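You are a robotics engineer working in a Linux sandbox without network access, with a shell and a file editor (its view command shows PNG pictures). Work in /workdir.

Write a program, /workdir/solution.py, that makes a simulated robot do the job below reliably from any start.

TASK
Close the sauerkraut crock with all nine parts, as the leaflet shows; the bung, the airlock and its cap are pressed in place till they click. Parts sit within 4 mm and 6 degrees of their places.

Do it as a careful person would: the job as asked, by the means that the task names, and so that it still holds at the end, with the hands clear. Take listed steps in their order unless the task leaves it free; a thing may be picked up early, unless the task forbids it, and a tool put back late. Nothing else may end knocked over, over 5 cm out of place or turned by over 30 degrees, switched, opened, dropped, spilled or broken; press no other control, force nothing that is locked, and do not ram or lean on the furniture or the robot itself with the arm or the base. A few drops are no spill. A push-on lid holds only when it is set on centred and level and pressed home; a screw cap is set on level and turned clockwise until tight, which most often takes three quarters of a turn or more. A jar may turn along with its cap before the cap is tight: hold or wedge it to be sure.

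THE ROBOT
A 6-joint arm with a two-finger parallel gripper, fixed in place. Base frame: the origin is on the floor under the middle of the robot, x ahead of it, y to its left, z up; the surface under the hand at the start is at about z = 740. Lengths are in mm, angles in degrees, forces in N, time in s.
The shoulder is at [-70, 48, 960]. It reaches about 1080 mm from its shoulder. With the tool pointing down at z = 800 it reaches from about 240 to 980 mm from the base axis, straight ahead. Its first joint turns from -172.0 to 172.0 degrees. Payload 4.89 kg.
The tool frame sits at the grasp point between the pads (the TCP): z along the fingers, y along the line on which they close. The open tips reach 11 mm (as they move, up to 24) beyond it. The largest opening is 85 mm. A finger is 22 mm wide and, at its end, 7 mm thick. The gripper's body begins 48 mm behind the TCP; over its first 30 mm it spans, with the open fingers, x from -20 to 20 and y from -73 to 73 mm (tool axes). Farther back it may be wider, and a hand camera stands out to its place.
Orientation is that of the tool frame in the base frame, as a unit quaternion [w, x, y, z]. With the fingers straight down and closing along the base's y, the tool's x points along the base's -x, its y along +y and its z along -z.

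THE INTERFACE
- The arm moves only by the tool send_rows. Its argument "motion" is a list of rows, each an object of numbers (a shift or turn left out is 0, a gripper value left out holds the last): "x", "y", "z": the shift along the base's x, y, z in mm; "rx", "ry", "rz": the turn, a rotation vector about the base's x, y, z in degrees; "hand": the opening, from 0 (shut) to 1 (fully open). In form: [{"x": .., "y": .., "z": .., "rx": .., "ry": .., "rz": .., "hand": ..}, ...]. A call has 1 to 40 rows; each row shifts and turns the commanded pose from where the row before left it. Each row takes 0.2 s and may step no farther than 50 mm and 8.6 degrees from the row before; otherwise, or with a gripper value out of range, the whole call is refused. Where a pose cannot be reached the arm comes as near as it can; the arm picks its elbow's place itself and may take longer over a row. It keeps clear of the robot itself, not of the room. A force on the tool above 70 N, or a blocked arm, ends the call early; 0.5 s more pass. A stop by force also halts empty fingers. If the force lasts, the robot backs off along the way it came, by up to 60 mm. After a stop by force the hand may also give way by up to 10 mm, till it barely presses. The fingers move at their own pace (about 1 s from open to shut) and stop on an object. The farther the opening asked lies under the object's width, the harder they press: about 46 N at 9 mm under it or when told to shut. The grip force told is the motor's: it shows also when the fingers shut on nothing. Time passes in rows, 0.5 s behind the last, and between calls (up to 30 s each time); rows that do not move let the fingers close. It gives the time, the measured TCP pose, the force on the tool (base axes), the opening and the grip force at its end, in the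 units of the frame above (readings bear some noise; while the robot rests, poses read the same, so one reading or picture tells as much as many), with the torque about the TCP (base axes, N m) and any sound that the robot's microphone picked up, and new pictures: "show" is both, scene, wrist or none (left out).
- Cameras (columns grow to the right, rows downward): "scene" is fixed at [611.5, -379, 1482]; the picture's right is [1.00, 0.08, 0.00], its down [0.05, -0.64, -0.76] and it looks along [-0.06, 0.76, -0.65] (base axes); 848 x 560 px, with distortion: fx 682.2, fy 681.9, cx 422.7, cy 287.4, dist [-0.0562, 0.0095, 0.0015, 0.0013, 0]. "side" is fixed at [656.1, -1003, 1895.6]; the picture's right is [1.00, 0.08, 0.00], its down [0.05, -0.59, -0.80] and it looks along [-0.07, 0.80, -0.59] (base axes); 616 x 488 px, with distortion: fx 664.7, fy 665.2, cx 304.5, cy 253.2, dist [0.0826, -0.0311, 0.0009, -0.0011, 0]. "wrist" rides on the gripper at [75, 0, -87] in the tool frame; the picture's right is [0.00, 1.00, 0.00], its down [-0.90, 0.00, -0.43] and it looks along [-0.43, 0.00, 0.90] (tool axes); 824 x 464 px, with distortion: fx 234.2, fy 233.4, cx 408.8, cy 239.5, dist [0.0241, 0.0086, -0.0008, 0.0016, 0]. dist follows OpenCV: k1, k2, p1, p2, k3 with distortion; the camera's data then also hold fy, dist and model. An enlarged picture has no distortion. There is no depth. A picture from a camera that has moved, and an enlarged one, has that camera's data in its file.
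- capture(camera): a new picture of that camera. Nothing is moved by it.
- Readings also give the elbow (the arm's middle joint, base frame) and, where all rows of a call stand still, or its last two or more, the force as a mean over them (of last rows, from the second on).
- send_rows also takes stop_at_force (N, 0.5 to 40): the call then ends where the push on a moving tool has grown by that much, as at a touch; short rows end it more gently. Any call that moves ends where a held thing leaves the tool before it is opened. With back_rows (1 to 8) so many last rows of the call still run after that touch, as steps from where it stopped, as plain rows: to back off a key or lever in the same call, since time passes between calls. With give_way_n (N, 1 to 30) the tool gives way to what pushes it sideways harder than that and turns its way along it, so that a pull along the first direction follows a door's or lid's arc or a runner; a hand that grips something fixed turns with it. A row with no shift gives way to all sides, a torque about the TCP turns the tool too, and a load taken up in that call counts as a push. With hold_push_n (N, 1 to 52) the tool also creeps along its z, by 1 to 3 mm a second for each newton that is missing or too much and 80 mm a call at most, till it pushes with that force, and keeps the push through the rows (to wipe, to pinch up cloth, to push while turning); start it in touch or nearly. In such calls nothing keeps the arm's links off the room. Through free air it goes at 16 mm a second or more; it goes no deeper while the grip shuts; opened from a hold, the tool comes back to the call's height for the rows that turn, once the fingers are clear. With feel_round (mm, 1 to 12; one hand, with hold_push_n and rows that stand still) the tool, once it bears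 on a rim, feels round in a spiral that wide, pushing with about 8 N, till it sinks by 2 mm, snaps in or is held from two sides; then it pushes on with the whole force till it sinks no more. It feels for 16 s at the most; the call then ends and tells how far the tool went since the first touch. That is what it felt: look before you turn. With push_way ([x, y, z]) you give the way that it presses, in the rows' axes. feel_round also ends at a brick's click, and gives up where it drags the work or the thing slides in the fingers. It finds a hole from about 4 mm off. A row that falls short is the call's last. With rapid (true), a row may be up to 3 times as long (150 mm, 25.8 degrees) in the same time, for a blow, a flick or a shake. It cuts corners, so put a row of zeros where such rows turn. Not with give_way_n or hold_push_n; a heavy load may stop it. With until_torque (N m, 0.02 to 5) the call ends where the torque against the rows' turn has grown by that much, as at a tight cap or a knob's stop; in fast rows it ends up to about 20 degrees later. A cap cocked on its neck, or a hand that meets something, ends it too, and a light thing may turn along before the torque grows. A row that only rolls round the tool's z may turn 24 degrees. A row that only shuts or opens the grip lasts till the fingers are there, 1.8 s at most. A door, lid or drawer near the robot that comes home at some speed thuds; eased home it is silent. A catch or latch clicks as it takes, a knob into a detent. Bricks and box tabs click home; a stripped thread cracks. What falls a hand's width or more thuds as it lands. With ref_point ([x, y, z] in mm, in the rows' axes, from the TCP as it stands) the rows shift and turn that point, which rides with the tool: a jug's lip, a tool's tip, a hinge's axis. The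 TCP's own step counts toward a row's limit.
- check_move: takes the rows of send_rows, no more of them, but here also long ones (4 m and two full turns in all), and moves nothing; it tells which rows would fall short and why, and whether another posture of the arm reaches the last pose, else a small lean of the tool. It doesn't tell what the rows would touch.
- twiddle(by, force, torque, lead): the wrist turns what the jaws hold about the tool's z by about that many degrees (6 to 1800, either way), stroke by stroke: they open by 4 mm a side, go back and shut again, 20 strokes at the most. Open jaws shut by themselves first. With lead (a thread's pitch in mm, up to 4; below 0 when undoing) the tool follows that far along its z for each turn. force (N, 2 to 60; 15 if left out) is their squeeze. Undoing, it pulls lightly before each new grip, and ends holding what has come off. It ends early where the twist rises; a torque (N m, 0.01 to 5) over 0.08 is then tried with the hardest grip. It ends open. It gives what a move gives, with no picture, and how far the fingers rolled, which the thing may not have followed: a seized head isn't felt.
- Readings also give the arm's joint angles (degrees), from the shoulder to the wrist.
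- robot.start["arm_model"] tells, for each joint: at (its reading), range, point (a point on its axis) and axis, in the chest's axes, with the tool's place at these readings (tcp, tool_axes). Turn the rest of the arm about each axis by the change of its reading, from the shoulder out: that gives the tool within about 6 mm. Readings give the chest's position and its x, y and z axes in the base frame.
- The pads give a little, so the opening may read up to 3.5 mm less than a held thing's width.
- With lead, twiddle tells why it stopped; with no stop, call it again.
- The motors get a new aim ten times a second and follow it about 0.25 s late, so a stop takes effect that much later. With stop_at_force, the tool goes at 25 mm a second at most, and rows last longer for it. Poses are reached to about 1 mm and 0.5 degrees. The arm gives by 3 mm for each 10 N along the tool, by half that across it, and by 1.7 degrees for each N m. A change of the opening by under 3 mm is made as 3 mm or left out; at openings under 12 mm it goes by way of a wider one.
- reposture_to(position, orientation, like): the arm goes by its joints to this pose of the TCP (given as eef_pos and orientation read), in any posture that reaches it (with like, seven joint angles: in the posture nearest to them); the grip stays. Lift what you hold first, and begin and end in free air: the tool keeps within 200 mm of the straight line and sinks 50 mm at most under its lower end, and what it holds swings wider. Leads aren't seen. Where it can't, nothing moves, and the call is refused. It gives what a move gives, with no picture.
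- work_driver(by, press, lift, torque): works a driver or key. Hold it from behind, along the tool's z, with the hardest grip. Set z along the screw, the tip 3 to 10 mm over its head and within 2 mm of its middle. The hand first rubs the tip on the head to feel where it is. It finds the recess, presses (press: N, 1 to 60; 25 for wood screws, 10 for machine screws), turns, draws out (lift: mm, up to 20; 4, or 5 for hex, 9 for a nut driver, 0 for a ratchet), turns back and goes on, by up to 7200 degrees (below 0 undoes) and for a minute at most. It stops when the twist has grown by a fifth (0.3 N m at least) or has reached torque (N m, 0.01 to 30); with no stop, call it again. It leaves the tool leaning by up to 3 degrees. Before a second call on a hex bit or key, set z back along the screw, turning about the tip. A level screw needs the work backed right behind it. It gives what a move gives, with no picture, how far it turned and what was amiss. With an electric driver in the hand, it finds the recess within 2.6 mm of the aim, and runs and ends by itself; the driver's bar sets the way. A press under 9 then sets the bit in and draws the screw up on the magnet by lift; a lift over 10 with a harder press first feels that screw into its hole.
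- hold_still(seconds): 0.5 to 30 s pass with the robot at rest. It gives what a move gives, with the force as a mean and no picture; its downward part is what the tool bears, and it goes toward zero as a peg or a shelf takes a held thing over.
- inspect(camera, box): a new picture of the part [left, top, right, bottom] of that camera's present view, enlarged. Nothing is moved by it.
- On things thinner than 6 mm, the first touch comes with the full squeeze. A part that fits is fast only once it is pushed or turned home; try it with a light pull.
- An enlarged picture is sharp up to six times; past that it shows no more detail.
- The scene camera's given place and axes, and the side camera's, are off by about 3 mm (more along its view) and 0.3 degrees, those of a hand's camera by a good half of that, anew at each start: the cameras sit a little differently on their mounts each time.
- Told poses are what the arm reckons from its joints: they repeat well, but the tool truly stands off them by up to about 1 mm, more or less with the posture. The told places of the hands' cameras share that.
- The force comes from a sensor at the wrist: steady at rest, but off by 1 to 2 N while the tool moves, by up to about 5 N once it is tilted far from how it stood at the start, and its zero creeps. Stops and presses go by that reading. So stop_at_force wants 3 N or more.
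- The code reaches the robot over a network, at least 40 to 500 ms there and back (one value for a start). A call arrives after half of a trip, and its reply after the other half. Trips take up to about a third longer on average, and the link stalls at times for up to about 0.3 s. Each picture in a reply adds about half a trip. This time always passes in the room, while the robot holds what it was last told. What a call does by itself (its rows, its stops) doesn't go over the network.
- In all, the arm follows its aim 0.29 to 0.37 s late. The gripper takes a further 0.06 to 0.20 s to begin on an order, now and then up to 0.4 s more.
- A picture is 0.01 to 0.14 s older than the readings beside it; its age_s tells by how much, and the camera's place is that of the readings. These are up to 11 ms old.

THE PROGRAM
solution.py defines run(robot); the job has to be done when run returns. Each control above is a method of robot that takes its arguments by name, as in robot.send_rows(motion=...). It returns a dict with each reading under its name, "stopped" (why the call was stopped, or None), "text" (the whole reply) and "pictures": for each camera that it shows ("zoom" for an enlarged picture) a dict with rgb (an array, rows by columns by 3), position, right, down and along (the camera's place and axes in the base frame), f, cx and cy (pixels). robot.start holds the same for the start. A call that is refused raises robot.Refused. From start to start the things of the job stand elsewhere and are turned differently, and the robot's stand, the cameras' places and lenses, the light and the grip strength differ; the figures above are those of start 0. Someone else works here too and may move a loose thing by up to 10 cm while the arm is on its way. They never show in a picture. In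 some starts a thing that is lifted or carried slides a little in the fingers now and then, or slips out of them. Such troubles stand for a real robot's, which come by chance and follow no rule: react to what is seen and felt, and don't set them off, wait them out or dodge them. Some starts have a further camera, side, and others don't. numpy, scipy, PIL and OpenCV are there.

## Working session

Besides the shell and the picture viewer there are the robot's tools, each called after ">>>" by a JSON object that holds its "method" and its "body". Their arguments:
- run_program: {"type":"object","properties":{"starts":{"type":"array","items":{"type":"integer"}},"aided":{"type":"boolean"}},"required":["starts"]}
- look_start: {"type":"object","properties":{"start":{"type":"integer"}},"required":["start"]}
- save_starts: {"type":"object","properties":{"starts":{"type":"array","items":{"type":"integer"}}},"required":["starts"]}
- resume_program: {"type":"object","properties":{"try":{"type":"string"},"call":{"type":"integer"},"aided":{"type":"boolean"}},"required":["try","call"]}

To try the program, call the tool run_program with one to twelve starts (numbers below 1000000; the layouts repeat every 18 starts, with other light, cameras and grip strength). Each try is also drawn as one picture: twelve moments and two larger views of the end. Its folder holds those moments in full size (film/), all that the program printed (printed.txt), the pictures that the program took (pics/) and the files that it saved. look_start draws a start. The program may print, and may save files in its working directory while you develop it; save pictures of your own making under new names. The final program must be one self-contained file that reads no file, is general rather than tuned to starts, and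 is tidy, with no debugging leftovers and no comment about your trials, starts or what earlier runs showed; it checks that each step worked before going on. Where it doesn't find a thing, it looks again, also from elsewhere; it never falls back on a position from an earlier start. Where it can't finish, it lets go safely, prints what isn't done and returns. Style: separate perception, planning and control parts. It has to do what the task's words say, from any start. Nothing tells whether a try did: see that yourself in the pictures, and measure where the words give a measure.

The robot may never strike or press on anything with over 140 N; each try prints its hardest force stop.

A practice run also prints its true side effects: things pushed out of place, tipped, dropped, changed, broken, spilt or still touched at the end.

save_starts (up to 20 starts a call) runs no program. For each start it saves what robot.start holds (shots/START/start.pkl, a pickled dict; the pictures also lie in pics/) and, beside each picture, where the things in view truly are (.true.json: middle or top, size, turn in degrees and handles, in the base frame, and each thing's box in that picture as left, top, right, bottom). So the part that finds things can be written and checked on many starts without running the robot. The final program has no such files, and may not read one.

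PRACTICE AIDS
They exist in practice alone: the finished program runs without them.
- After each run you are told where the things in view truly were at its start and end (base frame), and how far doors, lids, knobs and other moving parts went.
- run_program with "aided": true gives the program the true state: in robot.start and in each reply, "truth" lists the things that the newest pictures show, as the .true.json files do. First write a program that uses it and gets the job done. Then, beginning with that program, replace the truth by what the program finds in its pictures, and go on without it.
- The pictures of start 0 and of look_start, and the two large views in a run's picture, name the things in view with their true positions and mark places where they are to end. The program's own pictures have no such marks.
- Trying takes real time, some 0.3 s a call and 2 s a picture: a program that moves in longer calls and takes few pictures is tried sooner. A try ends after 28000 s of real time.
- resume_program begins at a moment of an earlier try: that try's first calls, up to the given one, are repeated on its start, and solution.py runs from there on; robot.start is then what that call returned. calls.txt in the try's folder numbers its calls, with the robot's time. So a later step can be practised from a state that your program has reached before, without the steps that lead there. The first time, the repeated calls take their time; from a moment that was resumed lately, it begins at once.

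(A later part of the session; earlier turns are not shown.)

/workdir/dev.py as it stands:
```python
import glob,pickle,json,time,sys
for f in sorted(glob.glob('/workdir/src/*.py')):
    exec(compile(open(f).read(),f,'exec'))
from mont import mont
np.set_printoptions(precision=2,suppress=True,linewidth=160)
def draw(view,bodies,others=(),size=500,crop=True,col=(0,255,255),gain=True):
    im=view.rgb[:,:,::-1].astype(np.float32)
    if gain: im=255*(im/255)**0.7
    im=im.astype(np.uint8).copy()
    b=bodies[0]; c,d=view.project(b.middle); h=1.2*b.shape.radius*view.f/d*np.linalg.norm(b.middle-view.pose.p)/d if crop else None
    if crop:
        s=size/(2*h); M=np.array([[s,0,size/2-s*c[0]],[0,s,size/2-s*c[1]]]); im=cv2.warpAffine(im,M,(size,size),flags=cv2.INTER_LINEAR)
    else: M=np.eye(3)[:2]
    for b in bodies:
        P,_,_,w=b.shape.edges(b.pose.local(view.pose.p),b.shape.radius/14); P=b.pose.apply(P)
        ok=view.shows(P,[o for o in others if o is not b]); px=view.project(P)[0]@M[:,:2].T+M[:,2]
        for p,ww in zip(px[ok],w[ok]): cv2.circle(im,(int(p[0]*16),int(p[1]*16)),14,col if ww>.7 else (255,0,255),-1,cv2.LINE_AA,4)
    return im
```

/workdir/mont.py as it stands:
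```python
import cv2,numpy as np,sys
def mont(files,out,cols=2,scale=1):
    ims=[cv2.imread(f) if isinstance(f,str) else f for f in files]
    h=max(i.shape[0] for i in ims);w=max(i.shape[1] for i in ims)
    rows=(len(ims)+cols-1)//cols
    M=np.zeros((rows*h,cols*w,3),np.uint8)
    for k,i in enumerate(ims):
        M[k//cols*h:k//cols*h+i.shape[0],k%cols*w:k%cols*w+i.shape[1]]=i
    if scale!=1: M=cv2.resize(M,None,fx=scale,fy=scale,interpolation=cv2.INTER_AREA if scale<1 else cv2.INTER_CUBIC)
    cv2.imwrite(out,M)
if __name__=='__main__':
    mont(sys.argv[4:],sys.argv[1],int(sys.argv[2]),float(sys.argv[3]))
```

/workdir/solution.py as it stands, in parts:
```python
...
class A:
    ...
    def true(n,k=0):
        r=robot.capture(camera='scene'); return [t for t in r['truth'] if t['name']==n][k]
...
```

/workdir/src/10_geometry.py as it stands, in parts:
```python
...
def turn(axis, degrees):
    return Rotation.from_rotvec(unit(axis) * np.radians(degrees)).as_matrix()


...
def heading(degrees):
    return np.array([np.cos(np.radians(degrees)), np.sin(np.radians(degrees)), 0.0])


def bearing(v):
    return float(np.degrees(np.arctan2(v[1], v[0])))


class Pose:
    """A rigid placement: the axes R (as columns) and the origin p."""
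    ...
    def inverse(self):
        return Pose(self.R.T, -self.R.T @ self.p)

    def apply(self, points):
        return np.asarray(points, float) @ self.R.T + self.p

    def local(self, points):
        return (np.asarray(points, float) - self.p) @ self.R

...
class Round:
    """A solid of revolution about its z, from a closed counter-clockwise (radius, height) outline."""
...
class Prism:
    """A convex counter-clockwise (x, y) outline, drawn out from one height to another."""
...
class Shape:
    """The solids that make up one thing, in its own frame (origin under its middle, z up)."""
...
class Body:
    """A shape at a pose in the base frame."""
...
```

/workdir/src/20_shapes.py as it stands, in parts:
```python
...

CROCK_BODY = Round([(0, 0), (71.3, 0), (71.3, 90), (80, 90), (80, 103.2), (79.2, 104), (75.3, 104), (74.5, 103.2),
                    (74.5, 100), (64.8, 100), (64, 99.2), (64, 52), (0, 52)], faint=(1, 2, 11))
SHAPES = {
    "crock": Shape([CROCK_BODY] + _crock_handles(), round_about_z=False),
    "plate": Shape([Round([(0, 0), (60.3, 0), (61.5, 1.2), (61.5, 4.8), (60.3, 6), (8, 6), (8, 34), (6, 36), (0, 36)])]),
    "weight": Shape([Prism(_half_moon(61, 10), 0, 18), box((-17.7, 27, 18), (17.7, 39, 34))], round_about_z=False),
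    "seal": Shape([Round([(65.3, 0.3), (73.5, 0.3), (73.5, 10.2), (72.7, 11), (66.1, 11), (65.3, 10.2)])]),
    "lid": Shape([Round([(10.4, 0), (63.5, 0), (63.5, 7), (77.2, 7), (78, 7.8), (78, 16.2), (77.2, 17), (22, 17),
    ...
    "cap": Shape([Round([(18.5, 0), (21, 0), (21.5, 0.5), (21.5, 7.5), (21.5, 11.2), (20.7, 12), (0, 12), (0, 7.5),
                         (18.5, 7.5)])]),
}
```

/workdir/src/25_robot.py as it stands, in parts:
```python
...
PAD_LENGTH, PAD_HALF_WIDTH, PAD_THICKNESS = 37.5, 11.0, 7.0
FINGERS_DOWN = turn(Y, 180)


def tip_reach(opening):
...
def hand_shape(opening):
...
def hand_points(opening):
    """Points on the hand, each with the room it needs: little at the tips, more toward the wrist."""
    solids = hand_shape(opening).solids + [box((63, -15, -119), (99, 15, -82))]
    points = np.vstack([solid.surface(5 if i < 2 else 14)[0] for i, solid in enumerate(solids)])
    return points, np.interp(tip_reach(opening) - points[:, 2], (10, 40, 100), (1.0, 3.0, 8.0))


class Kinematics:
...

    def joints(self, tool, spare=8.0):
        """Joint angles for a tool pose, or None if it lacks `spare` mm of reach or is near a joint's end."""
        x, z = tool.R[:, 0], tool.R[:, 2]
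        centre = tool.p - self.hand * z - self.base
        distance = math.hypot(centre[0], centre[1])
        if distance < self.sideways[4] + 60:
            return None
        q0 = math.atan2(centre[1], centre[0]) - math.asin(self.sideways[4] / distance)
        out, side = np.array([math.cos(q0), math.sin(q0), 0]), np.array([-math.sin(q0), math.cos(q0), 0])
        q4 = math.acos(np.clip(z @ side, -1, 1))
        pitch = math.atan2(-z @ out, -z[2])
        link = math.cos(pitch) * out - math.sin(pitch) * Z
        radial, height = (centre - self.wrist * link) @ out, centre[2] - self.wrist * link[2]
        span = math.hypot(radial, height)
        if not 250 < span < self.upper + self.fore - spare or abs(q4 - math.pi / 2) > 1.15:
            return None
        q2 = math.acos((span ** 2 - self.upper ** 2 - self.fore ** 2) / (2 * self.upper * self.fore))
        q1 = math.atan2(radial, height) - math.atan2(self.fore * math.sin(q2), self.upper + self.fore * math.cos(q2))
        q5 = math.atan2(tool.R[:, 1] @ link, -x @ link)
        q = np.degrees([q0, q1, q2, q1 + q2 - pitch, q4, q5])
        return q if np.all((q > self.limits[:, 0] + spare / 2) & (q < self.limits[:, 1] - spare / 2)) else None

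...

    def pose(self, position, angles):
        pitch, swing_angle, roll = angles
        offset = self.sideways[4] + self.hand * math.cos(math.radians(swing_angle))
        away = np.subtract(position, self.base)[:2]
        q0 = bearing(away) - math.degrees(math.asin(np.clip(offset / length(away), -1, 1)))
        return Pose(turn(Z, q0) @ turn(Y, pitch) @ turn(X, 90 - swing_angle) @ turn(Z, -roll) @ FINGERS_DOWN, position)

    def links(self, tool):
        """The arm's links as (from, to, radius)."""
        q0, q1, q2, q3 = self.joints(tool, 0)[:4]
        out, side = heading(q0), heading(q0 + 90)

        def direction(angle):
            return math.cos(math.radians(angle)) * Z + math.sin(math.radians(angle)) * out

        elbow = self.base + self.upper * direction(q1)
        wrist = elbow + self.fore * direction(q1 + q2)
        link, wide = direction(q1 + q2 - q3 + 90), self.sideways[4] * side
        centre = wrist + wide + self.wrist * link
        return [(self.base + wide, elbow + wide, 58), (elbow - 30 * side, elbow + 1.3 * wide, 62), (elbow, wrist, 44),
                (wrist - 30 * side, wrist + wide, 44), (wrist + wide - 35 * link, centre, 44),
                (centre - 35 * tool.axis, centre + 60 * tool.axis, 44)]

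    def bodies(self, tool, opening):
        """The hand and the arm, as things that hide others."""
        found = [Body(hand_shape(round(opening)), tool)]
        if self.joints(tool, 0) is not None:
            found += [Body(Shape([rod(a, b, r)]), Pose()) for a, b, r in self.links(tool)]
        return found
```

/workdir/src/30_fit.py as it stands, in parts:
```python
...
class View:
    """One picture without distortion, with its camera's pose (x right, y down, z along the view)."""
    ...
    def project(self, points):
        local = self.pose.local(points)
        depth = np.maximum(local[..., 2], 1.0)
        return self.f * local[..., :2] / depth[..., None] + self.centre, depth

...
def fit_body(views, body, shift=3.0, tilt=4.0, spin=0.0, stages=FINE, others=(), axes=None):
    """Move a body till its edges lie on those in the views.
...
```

View /workdir/v/a.png

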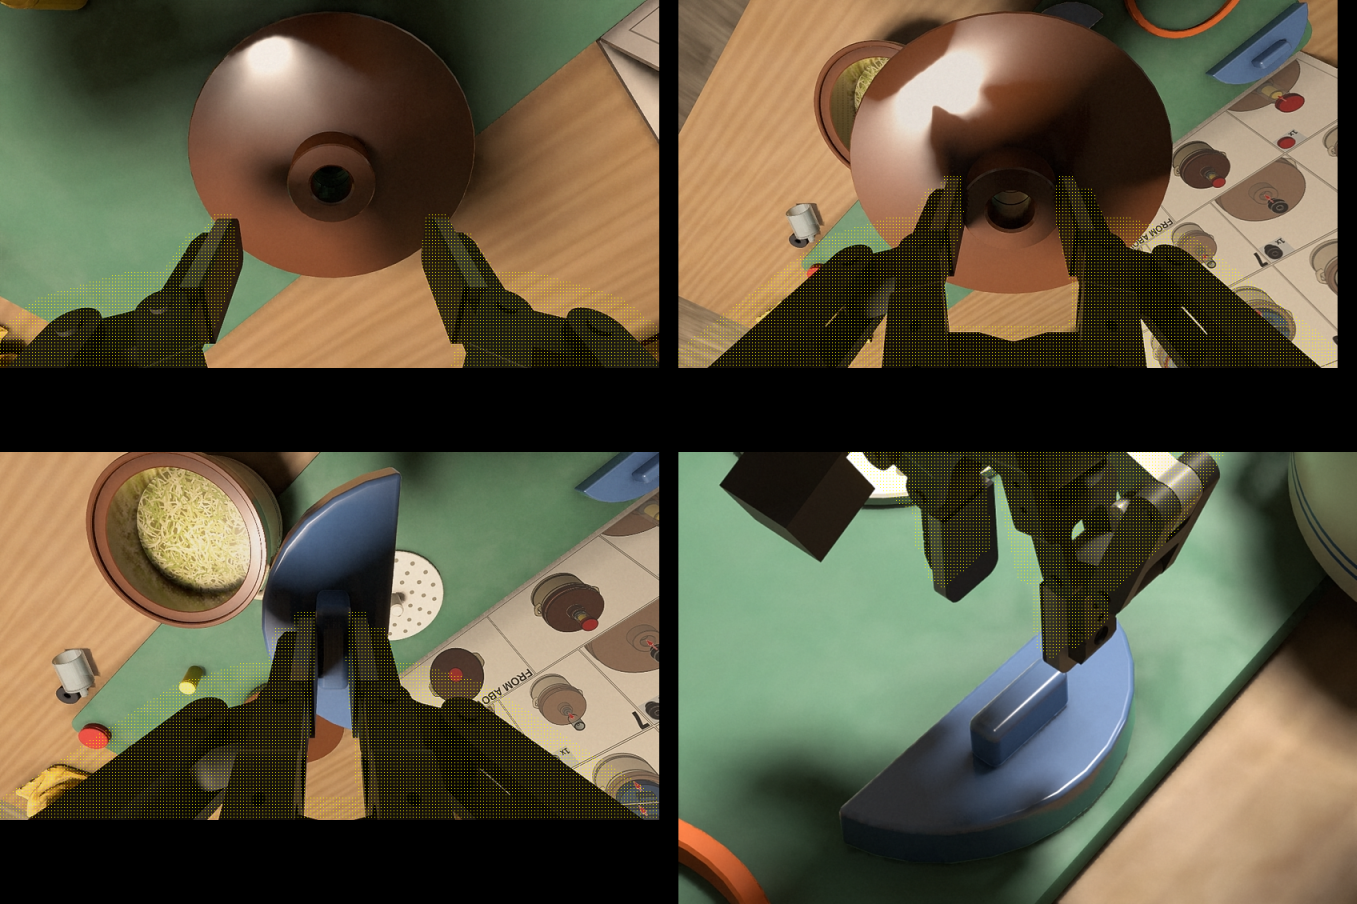

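View /workdir/v/m1.png

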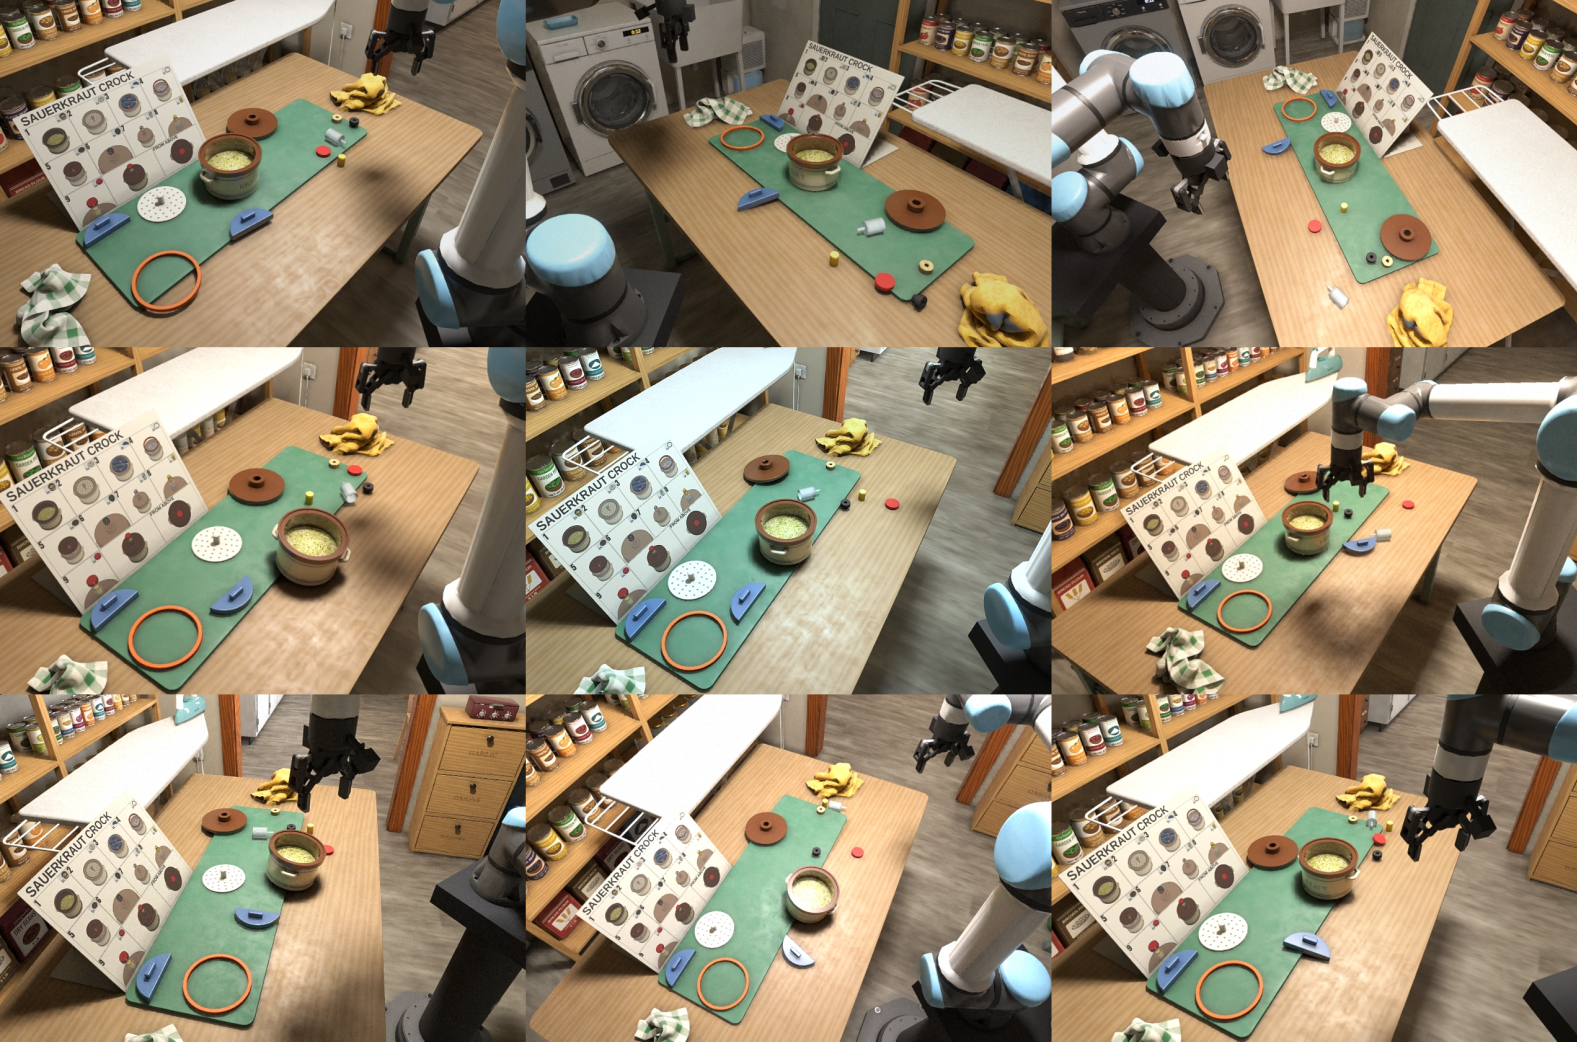

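View /workdir/v/m2.png

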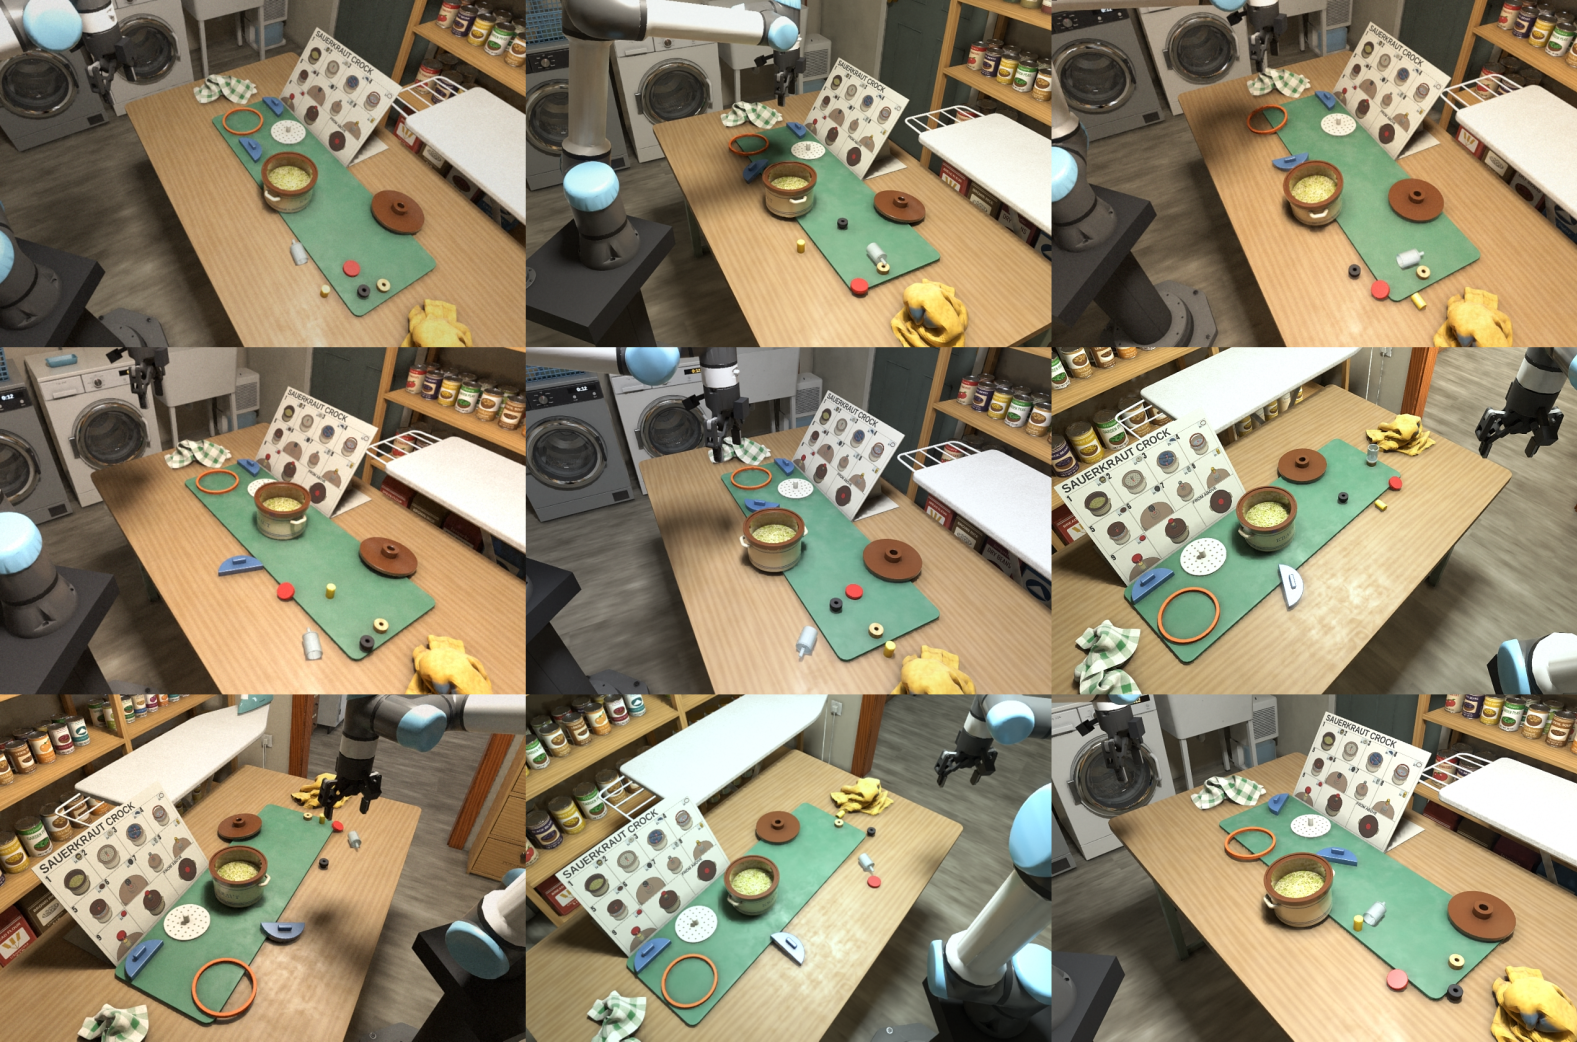

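```bash
cd /workdir && df -h . | tail -1 && cat > t2.py <<'E'
from dev import *
for i in range(18):
    T=json.load(open(f'shots/{i}/pics/000_scene.true.json'))
    if i==0: print([ (k) for k in T], [t['name'] for t in T['things']])
st=pickle.load(open('shots/4/start.pkl','rb')); p=st['pictures']['wrist']; print({k:v for k,v in p.items() if k!='rgb'})
def undist(p):
    K=np.array([[p['f'],0,p['cx']],[0,p['fy'],p['cy']],[0,0,1]]); K2=K.copy(); K2[1,1]=p['f']
    return dict(p,rgb=cv2.undistort(p['rgb'],K,np.array(p['dist']),None,K2))
L=pickle.load(open('runs/005_start4/log.pkl','rb'))
for l in L[-4:]: print({k:v for k,v in l['pic'].items() if k!='rgb'})
ims=[]
for i in (0,4):
    st=pickle.load(open(f'shots/{i}/start.pkl','rb')); ims.append(st['pictures']['wrist']['rgb'][:,:,::-1].copy())
    p=st['pictures']['wrist']; q=st['orientation']; T=Pose(Rotation.from_quat([*q[1:],q[0]]).as_matrix(),st['eef_pos']); v=View('wrist',p); c=T.inverse()@v.told; print(c.p,c.R, p['f'],p['cx'],p['cy'])
for i in range(18):
    st=pickle.load(open(f'shots/{i}/start.pkl','rb'))
    p=st['pictures']['wrist']; q=st['orientation']; T=Pose(Rotation.from_quat([*q[1:],q[0]]).as_matrix(),st['eef_pos']); v=View('wrist',p); c=T.inverse()@v.told; print(i,c.p,c.axis, p['f'],p['cx'],p['cy'],p['rgb'].shape,st['pictures']['scene']['rgb'].shape,st['grip_width'])
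mont(ims,'v/a.png',2,.8)
E
python3 t2.py; cat runs/005_start4/calls.txt | head -5; ls runs/005_start4 runs/005_start4/pics | head -20
```

```text
/dev/vda        252G  1.7G   80G   3% /
['time_s', 'things'] ['sauerkraut crock', 'press plate', 'half-moon weight', 'half-moon weight', 'crock seal', 'crock lid', 'airlock float', 'rubber bung', 'airlock', 'airlock cap']
{'position': array([ 534.3,   77. , 1154.2]), 'right': array([-0.,  1.,  0.]), 'down': array([0.9 , 0.  , 0.43]), 'along': array([ 0.43,  0.  , -0.9 ]), 'f': 234.2, 'cx': 408.8, 'cy': 239.5, 'fy': 233.4, 'dist': array([ 0.02,  0.01, -0.  ,  0.  ,  0.  ]), 'model': 'radial', 'age_s': 0.029}
{'position': array([ 385.4,  396.5, 1057. ]), 'right': array([0.86, 0.51, 0.  ]), 'down': array([ 0.46, -0.78,  0.43]), 'along': array([ 0.22, -0.37, -0.9 ]), 'f': 574.2, 'cx': 414.3, 'cy': 136.1, 'age_s': 0.034}
{'position': array([ 333.5,  198.4, 1057.6]), 'right': array([-0.5 ,  0.87,  0.  ]), 'down': array([0.78, 0.45, 0.43]), 'along': array([ 0.37,  0.22, -0.9 ]), 'f': 574.2, 'cx': 411.9, 'cy': 136.1, 'age_s': 0.047}
{'position': array([ 531. ,  145.6, 1058.3]), 'right': array([-0.87, -0.5 , -0.  ]), 'down': array([-0.45,  0.78,  0.43]), 'along': array([-0.21,  0.37, -0.9 ]), 'f': 574.2, 'cx': 411.9, 'cy': 133.7, 'age_s': 0.048}
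{'position': array([-238.6,  504.3, 1521.2]), 'right': array([-0.18, -0.98,  0.  ]), 'down': array([-0.66,  0.12, -0.74]), 'along': array([ 0.73, -0.13, -0.67]), 'f': 2793.5, 'cx': 124.8, 'cy': 261.0, 'age_s': 0.104}
[ 75.    0.3 -87.6] [[ 0.   -0.9  -0.43]
 [ 1.    0.    0.  ]
 [-0.   -0.43  0.9 ]] 234.2 408.8 239.5
[ 75.   -0.2 -87.8] [[ 0.   -0.9  -0.43]
 [ 1.    0.    0.  ]
 [-0.   -0.43  0.9 ]] 234.2 408.8 239.5
0 [ 75.    0.3 -87.6] [-0.43  0.    0.9 ] 234.2 408.8 239.5 (464, 824, 3) (560, 848, 3) 85.1
1 [ 74.7    0.12 -87.5 ] [-0.43  0.    0.9 ] 234.2 408.8 239.5 (464, 824, 3) (560, 848, 3) 85.1
2 [ 75.1   0.1 -87.4] [-0.43  0.    0.9 ] 234.2 408.8 239.5 (464, 824, 3) (560, 848, 3) 85.1
3 [ 74.9  -0.3 -87.6] [-0.43 -0.    0.9 ] 234.2 408.8 239.5 (464, 824, 3) (560, 848, 3) 85.3
4 [ 75.   -0.2 -87.8] [-0.43  0.    0.9 ] 234.2 408.8 239.5 (464, 824, 3) (560, 848, 3) 85.3
5 [ 75.2   0.2 -87.5] [-0.43 -0.    0.9 ] 234.2 408.8 239.5 (464, 824, 3) (560, 848, 3) 85.3
6 [ 75.   -0.5 -87.8] [-0.43 -0.    0.9 ] 234.2 408.8 239.5 (464, 824, 3) (560, 848, 3) 85.3
7 [ 74.9  -0.2 -87.5] [-0.43  0.    0.9 ] 234.2 408.8 239.5 (464, 824, 3) (560, 848, 3) 85.1
8 [ 75.1  -0.3 -87.7] [-0.43 -0.    0.9 ] 234.2 408.8 239.5 (464, 824, 3) (560, 848, 3) 85.1
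9 [ 74.9    0.35 -87.8 ] [-0.43 -0.    0.9 ] 234.2 408.8 239.5 (464, 824, 3) (560, 848, 3) 85.2
10 [ 75.    0.4 -88. ] [-0.43 -0.    0.9 ] 234.2 408.8 239.5 (464, 824, 3) (560, 848, 3) 85.1
11 [ 74.8  -0.1 -87.6] [-0.43  0.    0.9 ] 234.2 408.8 239.5 (464, 824, 3) (560, 848, 3) 85.2
12 [ 74.8    0.38 -87.7 ] [-0.43  0.    0.9 ] 234.2 408.8 239.5 (464, 824, 3) (560, 848, 3) 85.3
13 [ 74.9   0.4 -87.7] [-0.43  0.    0.9 ] 234.2 408.8 239.5 (464, 824, 3) (560, 848, 3) 85.2
14 [ 74.9  -0.5 -87.6] [-0.43 -0.    0.9 ] 234.2 408.8 239.5 (464, 824, 3) (560, 848, 3) 85.2
15 [ 75.12   0.3  -87.65] [-0.43  0.    0.9 ] 234.2 408.8 239.5 (464, 824, 3) (560, 848, 3) 85.1
16 [ 75.4   -0.02 -87.7 ] [-0.43 -0.    0.9 ] 234.2 408.8 239.5 (464, 824, 3) (560, 848, 3) 85.3
17 [ 75.3    0.13 -88.  ] [-0.43 -0.    0.9 ] 234.2 408.8 239.5 (464, 824, 3) (560, 848, 3) 85.2
1 2.4 s send_rows
2 3.5 s send_rows
3 4.7 s send_rows
4 5.8 s send_rows
5 7.0 s send_rows
runs/005_start4:
calls.txt
film
film.png
log.pkl
pics
printed.txt
solution.py

runs/005_start4/pics:
000_scene.json
000_scene.png
000_side.json
000_side.png
000_wrist.json
000_wrist.png
039_scene.json
039_scene.png
044_zoom.json
044_zoom.png
```

```bash
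cd /workdir && python3 - <<'E'
s=open('src/25_robot.py').read()
a=s.index('    def joints(self'); b=s.index('    def pose(self')
s=s[:a]+'''    def joints(self, tool):
        """Joint angles for a tool pose; the arm is taken as stretched where it can't reach that far."""
        x, z = tool.R[:, 0], tool.R[:, 2]
        centre = tool.p - self.hand * z - self.base
        q0 = math.atan2(centre[1], centre[0]) - math.asin(min(1, self.sideways[4] / math.hypot(*centre[:2])))
        out, side = np.array([math.cos(q0), math.sin(q0), 0]), np.array([-math.sin(q0), math.cos(q0), 0])
        q4 = math.acos(min(1, max(-1, z @ side)))
        pitch = math.atan2(-z @ out, -z[2])
        link = math.cos(pitch) * out - math.sin(pitch) * Z
        radial, height = (centre - self.wrist * link) @ out, centre[2] - self.wrist * link[2]
        bend = (radial ** 2 + height ** 2 - self.upper ** 2 - self.fore ** 2) / (2 * self.upper * self.fore)
        q2 = math.acos(min(1, max(-1, bend)))
        q1 = math.atan2(radial, height) - math.atan2(self.fore * math.sin(q2), self.upper + self.fore * math.cos(q2))
        q5 = math.atan2(tool.R[:, 1] @ link, -x @ link)
        return np.degrees([q0, q1, q2, q1 + q2 - pitch, q4, q5])

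    def reaches(self, tool, spare=1.0):
        """Whether the pose lies clear of the joints' ends, of the stretched arm and of the wrist's dead points."""
        q = self.joints(tool)
        return (np.all((q > self.limits[:, 0] + 6 * spare) & (q < self.limits[:, 1] - 6 * spare))
                and 12 + 10 * spare < q[2] < 140 and abs(q[4] - 90) < 68 - 6 * spare)

    def wrist_angles(self, tool):
        """The tool's attitude as pitch (toward the base), sideways swing and roll."""
        q = self.joints(tool)
        return np.array([q[1] + q[2] - q[3], q[4], q[5]])

'''+s[b:]
s=s.replace("self.joints(tool, 0)[:4]","self.joints(tool)[:4]")
a=s.index('    def bodies(self')
s=s[:a]+'''    def points(self, tool, opening):
        """Points on the hand and in the arm, each with the room it needs."""
        points, room = hand_points(round(opening))
        links = self.links(tool)[2:]
        return (np.vstack([tool.apply(points)] + [np.linspace(a, b, 8) for a, b, _ in links]),
                np.concatenate([room] + [np.full(8, radius + 15.0) for _, _, radius in links]))

    def bodies(self, tool, opening):
        """The hand and the arm, as things that hide others."""
        return [Body(hand_shape(round(opening)), tool)] + [
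            Body(Shape([rod(a, b, radius)]), Pose()) for a, b, radius in self.links(tool)]


'''
s=s.replace('''FINGERS_DOWN = turn(Y, 180)
''','''FINGERS_DOWN = turn(Y, 180)
CAMERA_PLACE = np.array([75.0, 0.0, -87.6])
''')
open('src/25_robot.py','w').write(s)

s=open('src/20_shapes.py').read()
s=s.replace('''CROCK_BODY = ''','''def _rounded_rectangle(half_length, half_width, radius):
    return [np.multiply((half_length - radius, half_width - radius), np.sign(heading(corner + 45)[:2]))
            + radius * heading(corner + a)[:2] for corner in (0, 90, 180, 270) for a in (0, 30, 60, 90)]


MAT_LENGTH, MAT_WIDTH, MAT_HEIGHT = 840.0, 280.0, 12.0
CROCK_BODY = ''')
s=s.replace('''                         (18.5, 7.5)])]),
}''','''                         (18.5, 7.5)])]),
    "holder": Shape([Round([(5, 0), (16, 0), (16, 15.2), (15.2, 16), (6, 16), (5, 15)])]),
    "mat": Shape([Prism(_rounded_rectangle(MAT_LENGTH / 2, MAT_WIDTH / 2, 20), 0, MAT_HEIGHT)], round_about_z=False),
}''')
open('src/20_shapes.py','w').write(s)
E
cat > src/40_find.py <<'E'
# ======================================================================================
# Perception: finding things by their colours
# ======================================================================================

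TABLE_HEIGHT = 740.0


class Chart:
    """A grid of points on a plane, onto which pictures are laid."""

    def __init__(self, pose, low, high, step):
        self.pose, self.step = pose, step
        xs, ys = (np.arange(a, b + step / 2, step) for a, b in zip(low, high))
        self.points = pose.apply(np.stack([*np.meshgrid(xs, ys), np.zeros((len(ys), len(xs)))], axis=-1))

    def sample(self, view, values):
        pixels = view.project(self.points)[0].astype(np.float32)
        return cv2.remap(values.astype(np.float32), pixels[..., 0], pixels[..., 1], cv2.INTER_LINEAR)


def mat_green(rgb):
    red, green, blue = np.moveaxis(cv2.GaussianBlur(rgb, (0, 0), 1).astype(np.float32) + 4, 2, 0)
    return (green > 1.14 * red) & (green > 1.02 * blue) & (green > 35)


def find_mat(view):
    """The work board, with its y pointing away from the robot, or None."""
    green = mat_green(view.rgb)
    best_share, best_pose = 0.4, None
    for yaw in np.arange(0, 360, 2.0):
        chart = Chart(Pose(turn(Z, yaw), (0, 0, TABLE_HEIGHT + MAT_HEIGHT)), (-900, 250), (900, 1200), 8)
        share = cv2.blur(chart.sample(view, green), (int(MAT_LENGTH / 8), int(MAT_WIDTH / 8)),
                         borderType=cv2.BORDER_CONSTANT)
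        peak = np.unravel_index(share.argmax(), share.shape)
        if share[peak] > best_share:
            best_share, best_pose = share[peak], Pose(chart.pose.R, chart.points[peak] - MAT_HEIGHT * Z)
    if best_pose is None:
        return None
    return fit_body([view], Body(SHAPES["mat"], best_pose), (15, 15, 0), 0, 2, ((30, 6, 30), (10, 2.5, 20))).body
E
cat >> dev.py <<'E'
def undist(p):
    K=np.array([[p['f'],0,p['cx']],[0,p['fy'],p['cy']],[0,0,1]]); K2=K.copy(); K2[1,1]=p['f']
    return dict(p,rgb=cv2.undistort(p['rgb'],K,np.array(p['dist']),None,K2))
def toolof(r): q=r['orientation']; return Pose(Rotation.from_quat([*q[1:],q[0]]).as_matrix(),r['eef_pos'])
E
cat > t2.py <<'E'
from dev import *
ims=[]
for i in range(18):
    st=pickle.load(open(f'shots/{i}/start.pkl','rb')); v=View('scene',undist(st['pictures']['scene'])); t=time.time(); m=find_mat(v)
    T=json.load(open(f'shots/{i}/pics/000_scene.true.json'))['things']
    print(i,m.pose.p,round(bearing(m.pose.R[:,0]),1),round(time.time()-t,1),' '.join(t['name'].split()[-1][:4]+str(m.pose.local(t['centre'])[:2].round().astype(int)).replace(' ',',').replace(',,',',').replace('[,','[') for t in T))
    if i in(0,6): ims.append(draw(v,[m],crop=False))
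mont(ims,'v/a.png',2,.9)
E
python3 t2.py
```

```text
0 [617.16 504.62 740.  ] -44.9 0.4 croc[38,-175] plat[-210,,66] weig[-42,22] weig[-379,,60] seal[-255,-126] lid[347,120] floa[181,-124] bung[432,-101] airl[182,-63] cap[335,-163]
1 [552.52 506.59 740.  ] -44.5 0.3 croc[-33,-9] plat[-212,,61] weig[-106,-140] weig[-357,,97] seal[-341,-130] lid[186,128] floa[233,-174] bung[401,-102] airl[295,-114] cap[229,-113] t-sh[564,-43]
2 [442.64 545.3  740.  ] -45.1 0.3 croc[-28,-9] plat[-208,,59] weig[-56,-197] weig[-353,,93] seal[-337,-55] lid[256,95] floa[243,-185] bung[435,-125] airl[230,-52] cap[360,-145]
3 [616.72 579.61 740.  ] -45.2 0.3 croc[7,-35] plat[-206,,61] weig[-158,-201] weig[-352,,96] seal[-336,-52] lid[343,53] floa[183,-83] bung[368,-80] airl[425,-216] cap[200,-191]
4 [567.64 397.96 740.  ] -45.2 0.3 croc[14,-167] plat[-64,47] weig[-173,-100] weig[-346,108] seal[-331,-39] lid[176,98] floa[204,-55] bung[357,-159] airl[295,-123] cap[409,-91]
5 [576.38 539.77 740.  ] -45.0 0.3 croc[15,-79] plat[-206,,68] weig[-191,-81] weig[-351,103] seal[-336,-45] lid[273,144] floa[311,-183] bung[249,-154] airl[227,-42] cap[331,-275]
6 [575.21 468.26 740.  ] -44.9 0.3 croc[6,-30] plat[-206,,70] weig[68,-195] weig[-351,106] seal[-336,-43] lid[287,160] floa[197,-26] bung[187,-81] airl[149,-217] cap[369,-229] boar[4,2]
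7 [507.5  542.66 740.  ] -44.9 0.3 croc[63,-151] plat[5,39] weig[-141,-87] weig[-350,101] seal[-335,-47] lid[295,122] floa[311,-174] bung[286,-112] airl[238,-27] cap[216,-239]
8 [618.08 426.06 740.  ] -45.1 0.3 croc[-1,-158] plat[-216,,70] weig[-179,-190] weig[-361,104] seal[-346,-44] lid[210,113] floa[428,-31] bung[188,-99] airl[436,-84] cap[264,-228]
9 [648.07 541.28 740.  ] -44.8 0.3 croc[76,-90] plat[-205,,68] weig[-146,-147] weig[-350,103] seal[-336,-45] lid[120,116] floa[418,-160] bung[256,-175] airl[408,-100] cap[338,-153]
10 [608.15 585.19 740.  ] -45.1 0.3 croc[36,-86] plat[-196,,64] weig[-182,-86] weig[-342,,99] seal[-326,-49] lid[252,155] floa[342,-172] bung[392,-93] airl[213,-168] cap[327,-76]
11 [475.49 497.93 740.  ] -44.8 0.3 croc[31,-124] plat[-214,,71] weig[-181,-161] weig[-359,106] seal[-345,-107] lid[196,162] floa[219,-183] bung[197,-39] airl[352,-26] cap[406,-119] boar[-4,2] leaf[-193,242]
12 [648.24 467.59 740.  ] -44.6 0.3 croc[78,-169] plat[-207,,70] weig[-102,-160] weig[-353,107] seal[-349,-140] lid[198,91] floa[443,-86] bung[309,-180] airl[347,-39] cap[379,-151] boar[2,1]
13 [541.65 429.88 740.  ] -44.9 0.3 croc[-30,,3] plat[-209,,71] weig[39,-185] weig[-354,106] seal[-339,-42] lid[246,156] floa[257,-62] bung[407,-94] airl[332,-184] cap[187,-144]
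14 [650.65 534.88 740.  ] -44.9 0.3 croc[57,-131] plat[-212,,70] weig[-155,-86] weig[-357,105] seal[-342,-43] lid[222,140] floa[438,-35] bung[291,-79] airl[346,-189] cap[270,-13] boar[-3,2]
15 [584.13 609.88 740.  ] -44.9 0.3 croc[-31,-4] plat[-212,,64] weig[-112,-174] weig[-356,100] seal[-342,-48] lid[222,111] floa[262,-172] bung[198,-79] airl[388,-40] cap[364,-152]
16 [504.29 474.67 740.  ] -44.9 0.3 croc[-32,,2] plat[-200,,66] weig[-115,-178] weig[-346,102] seal[-319,-122] lid[235,152] floa[398,-92] bung[189,-176] airl[341,-232] cap[400,-151] boar[9,-2]
17 [496.73 538.97 740.  ] -45.0 0.3 croc[-20,,8] plat[-200,,76] weig[-82,-185] weig[-345,110] seal[-330,-37] lid[250,132] floa[451,-1] bung[442,-138] airl[303,-205] cap[260,-255]
```

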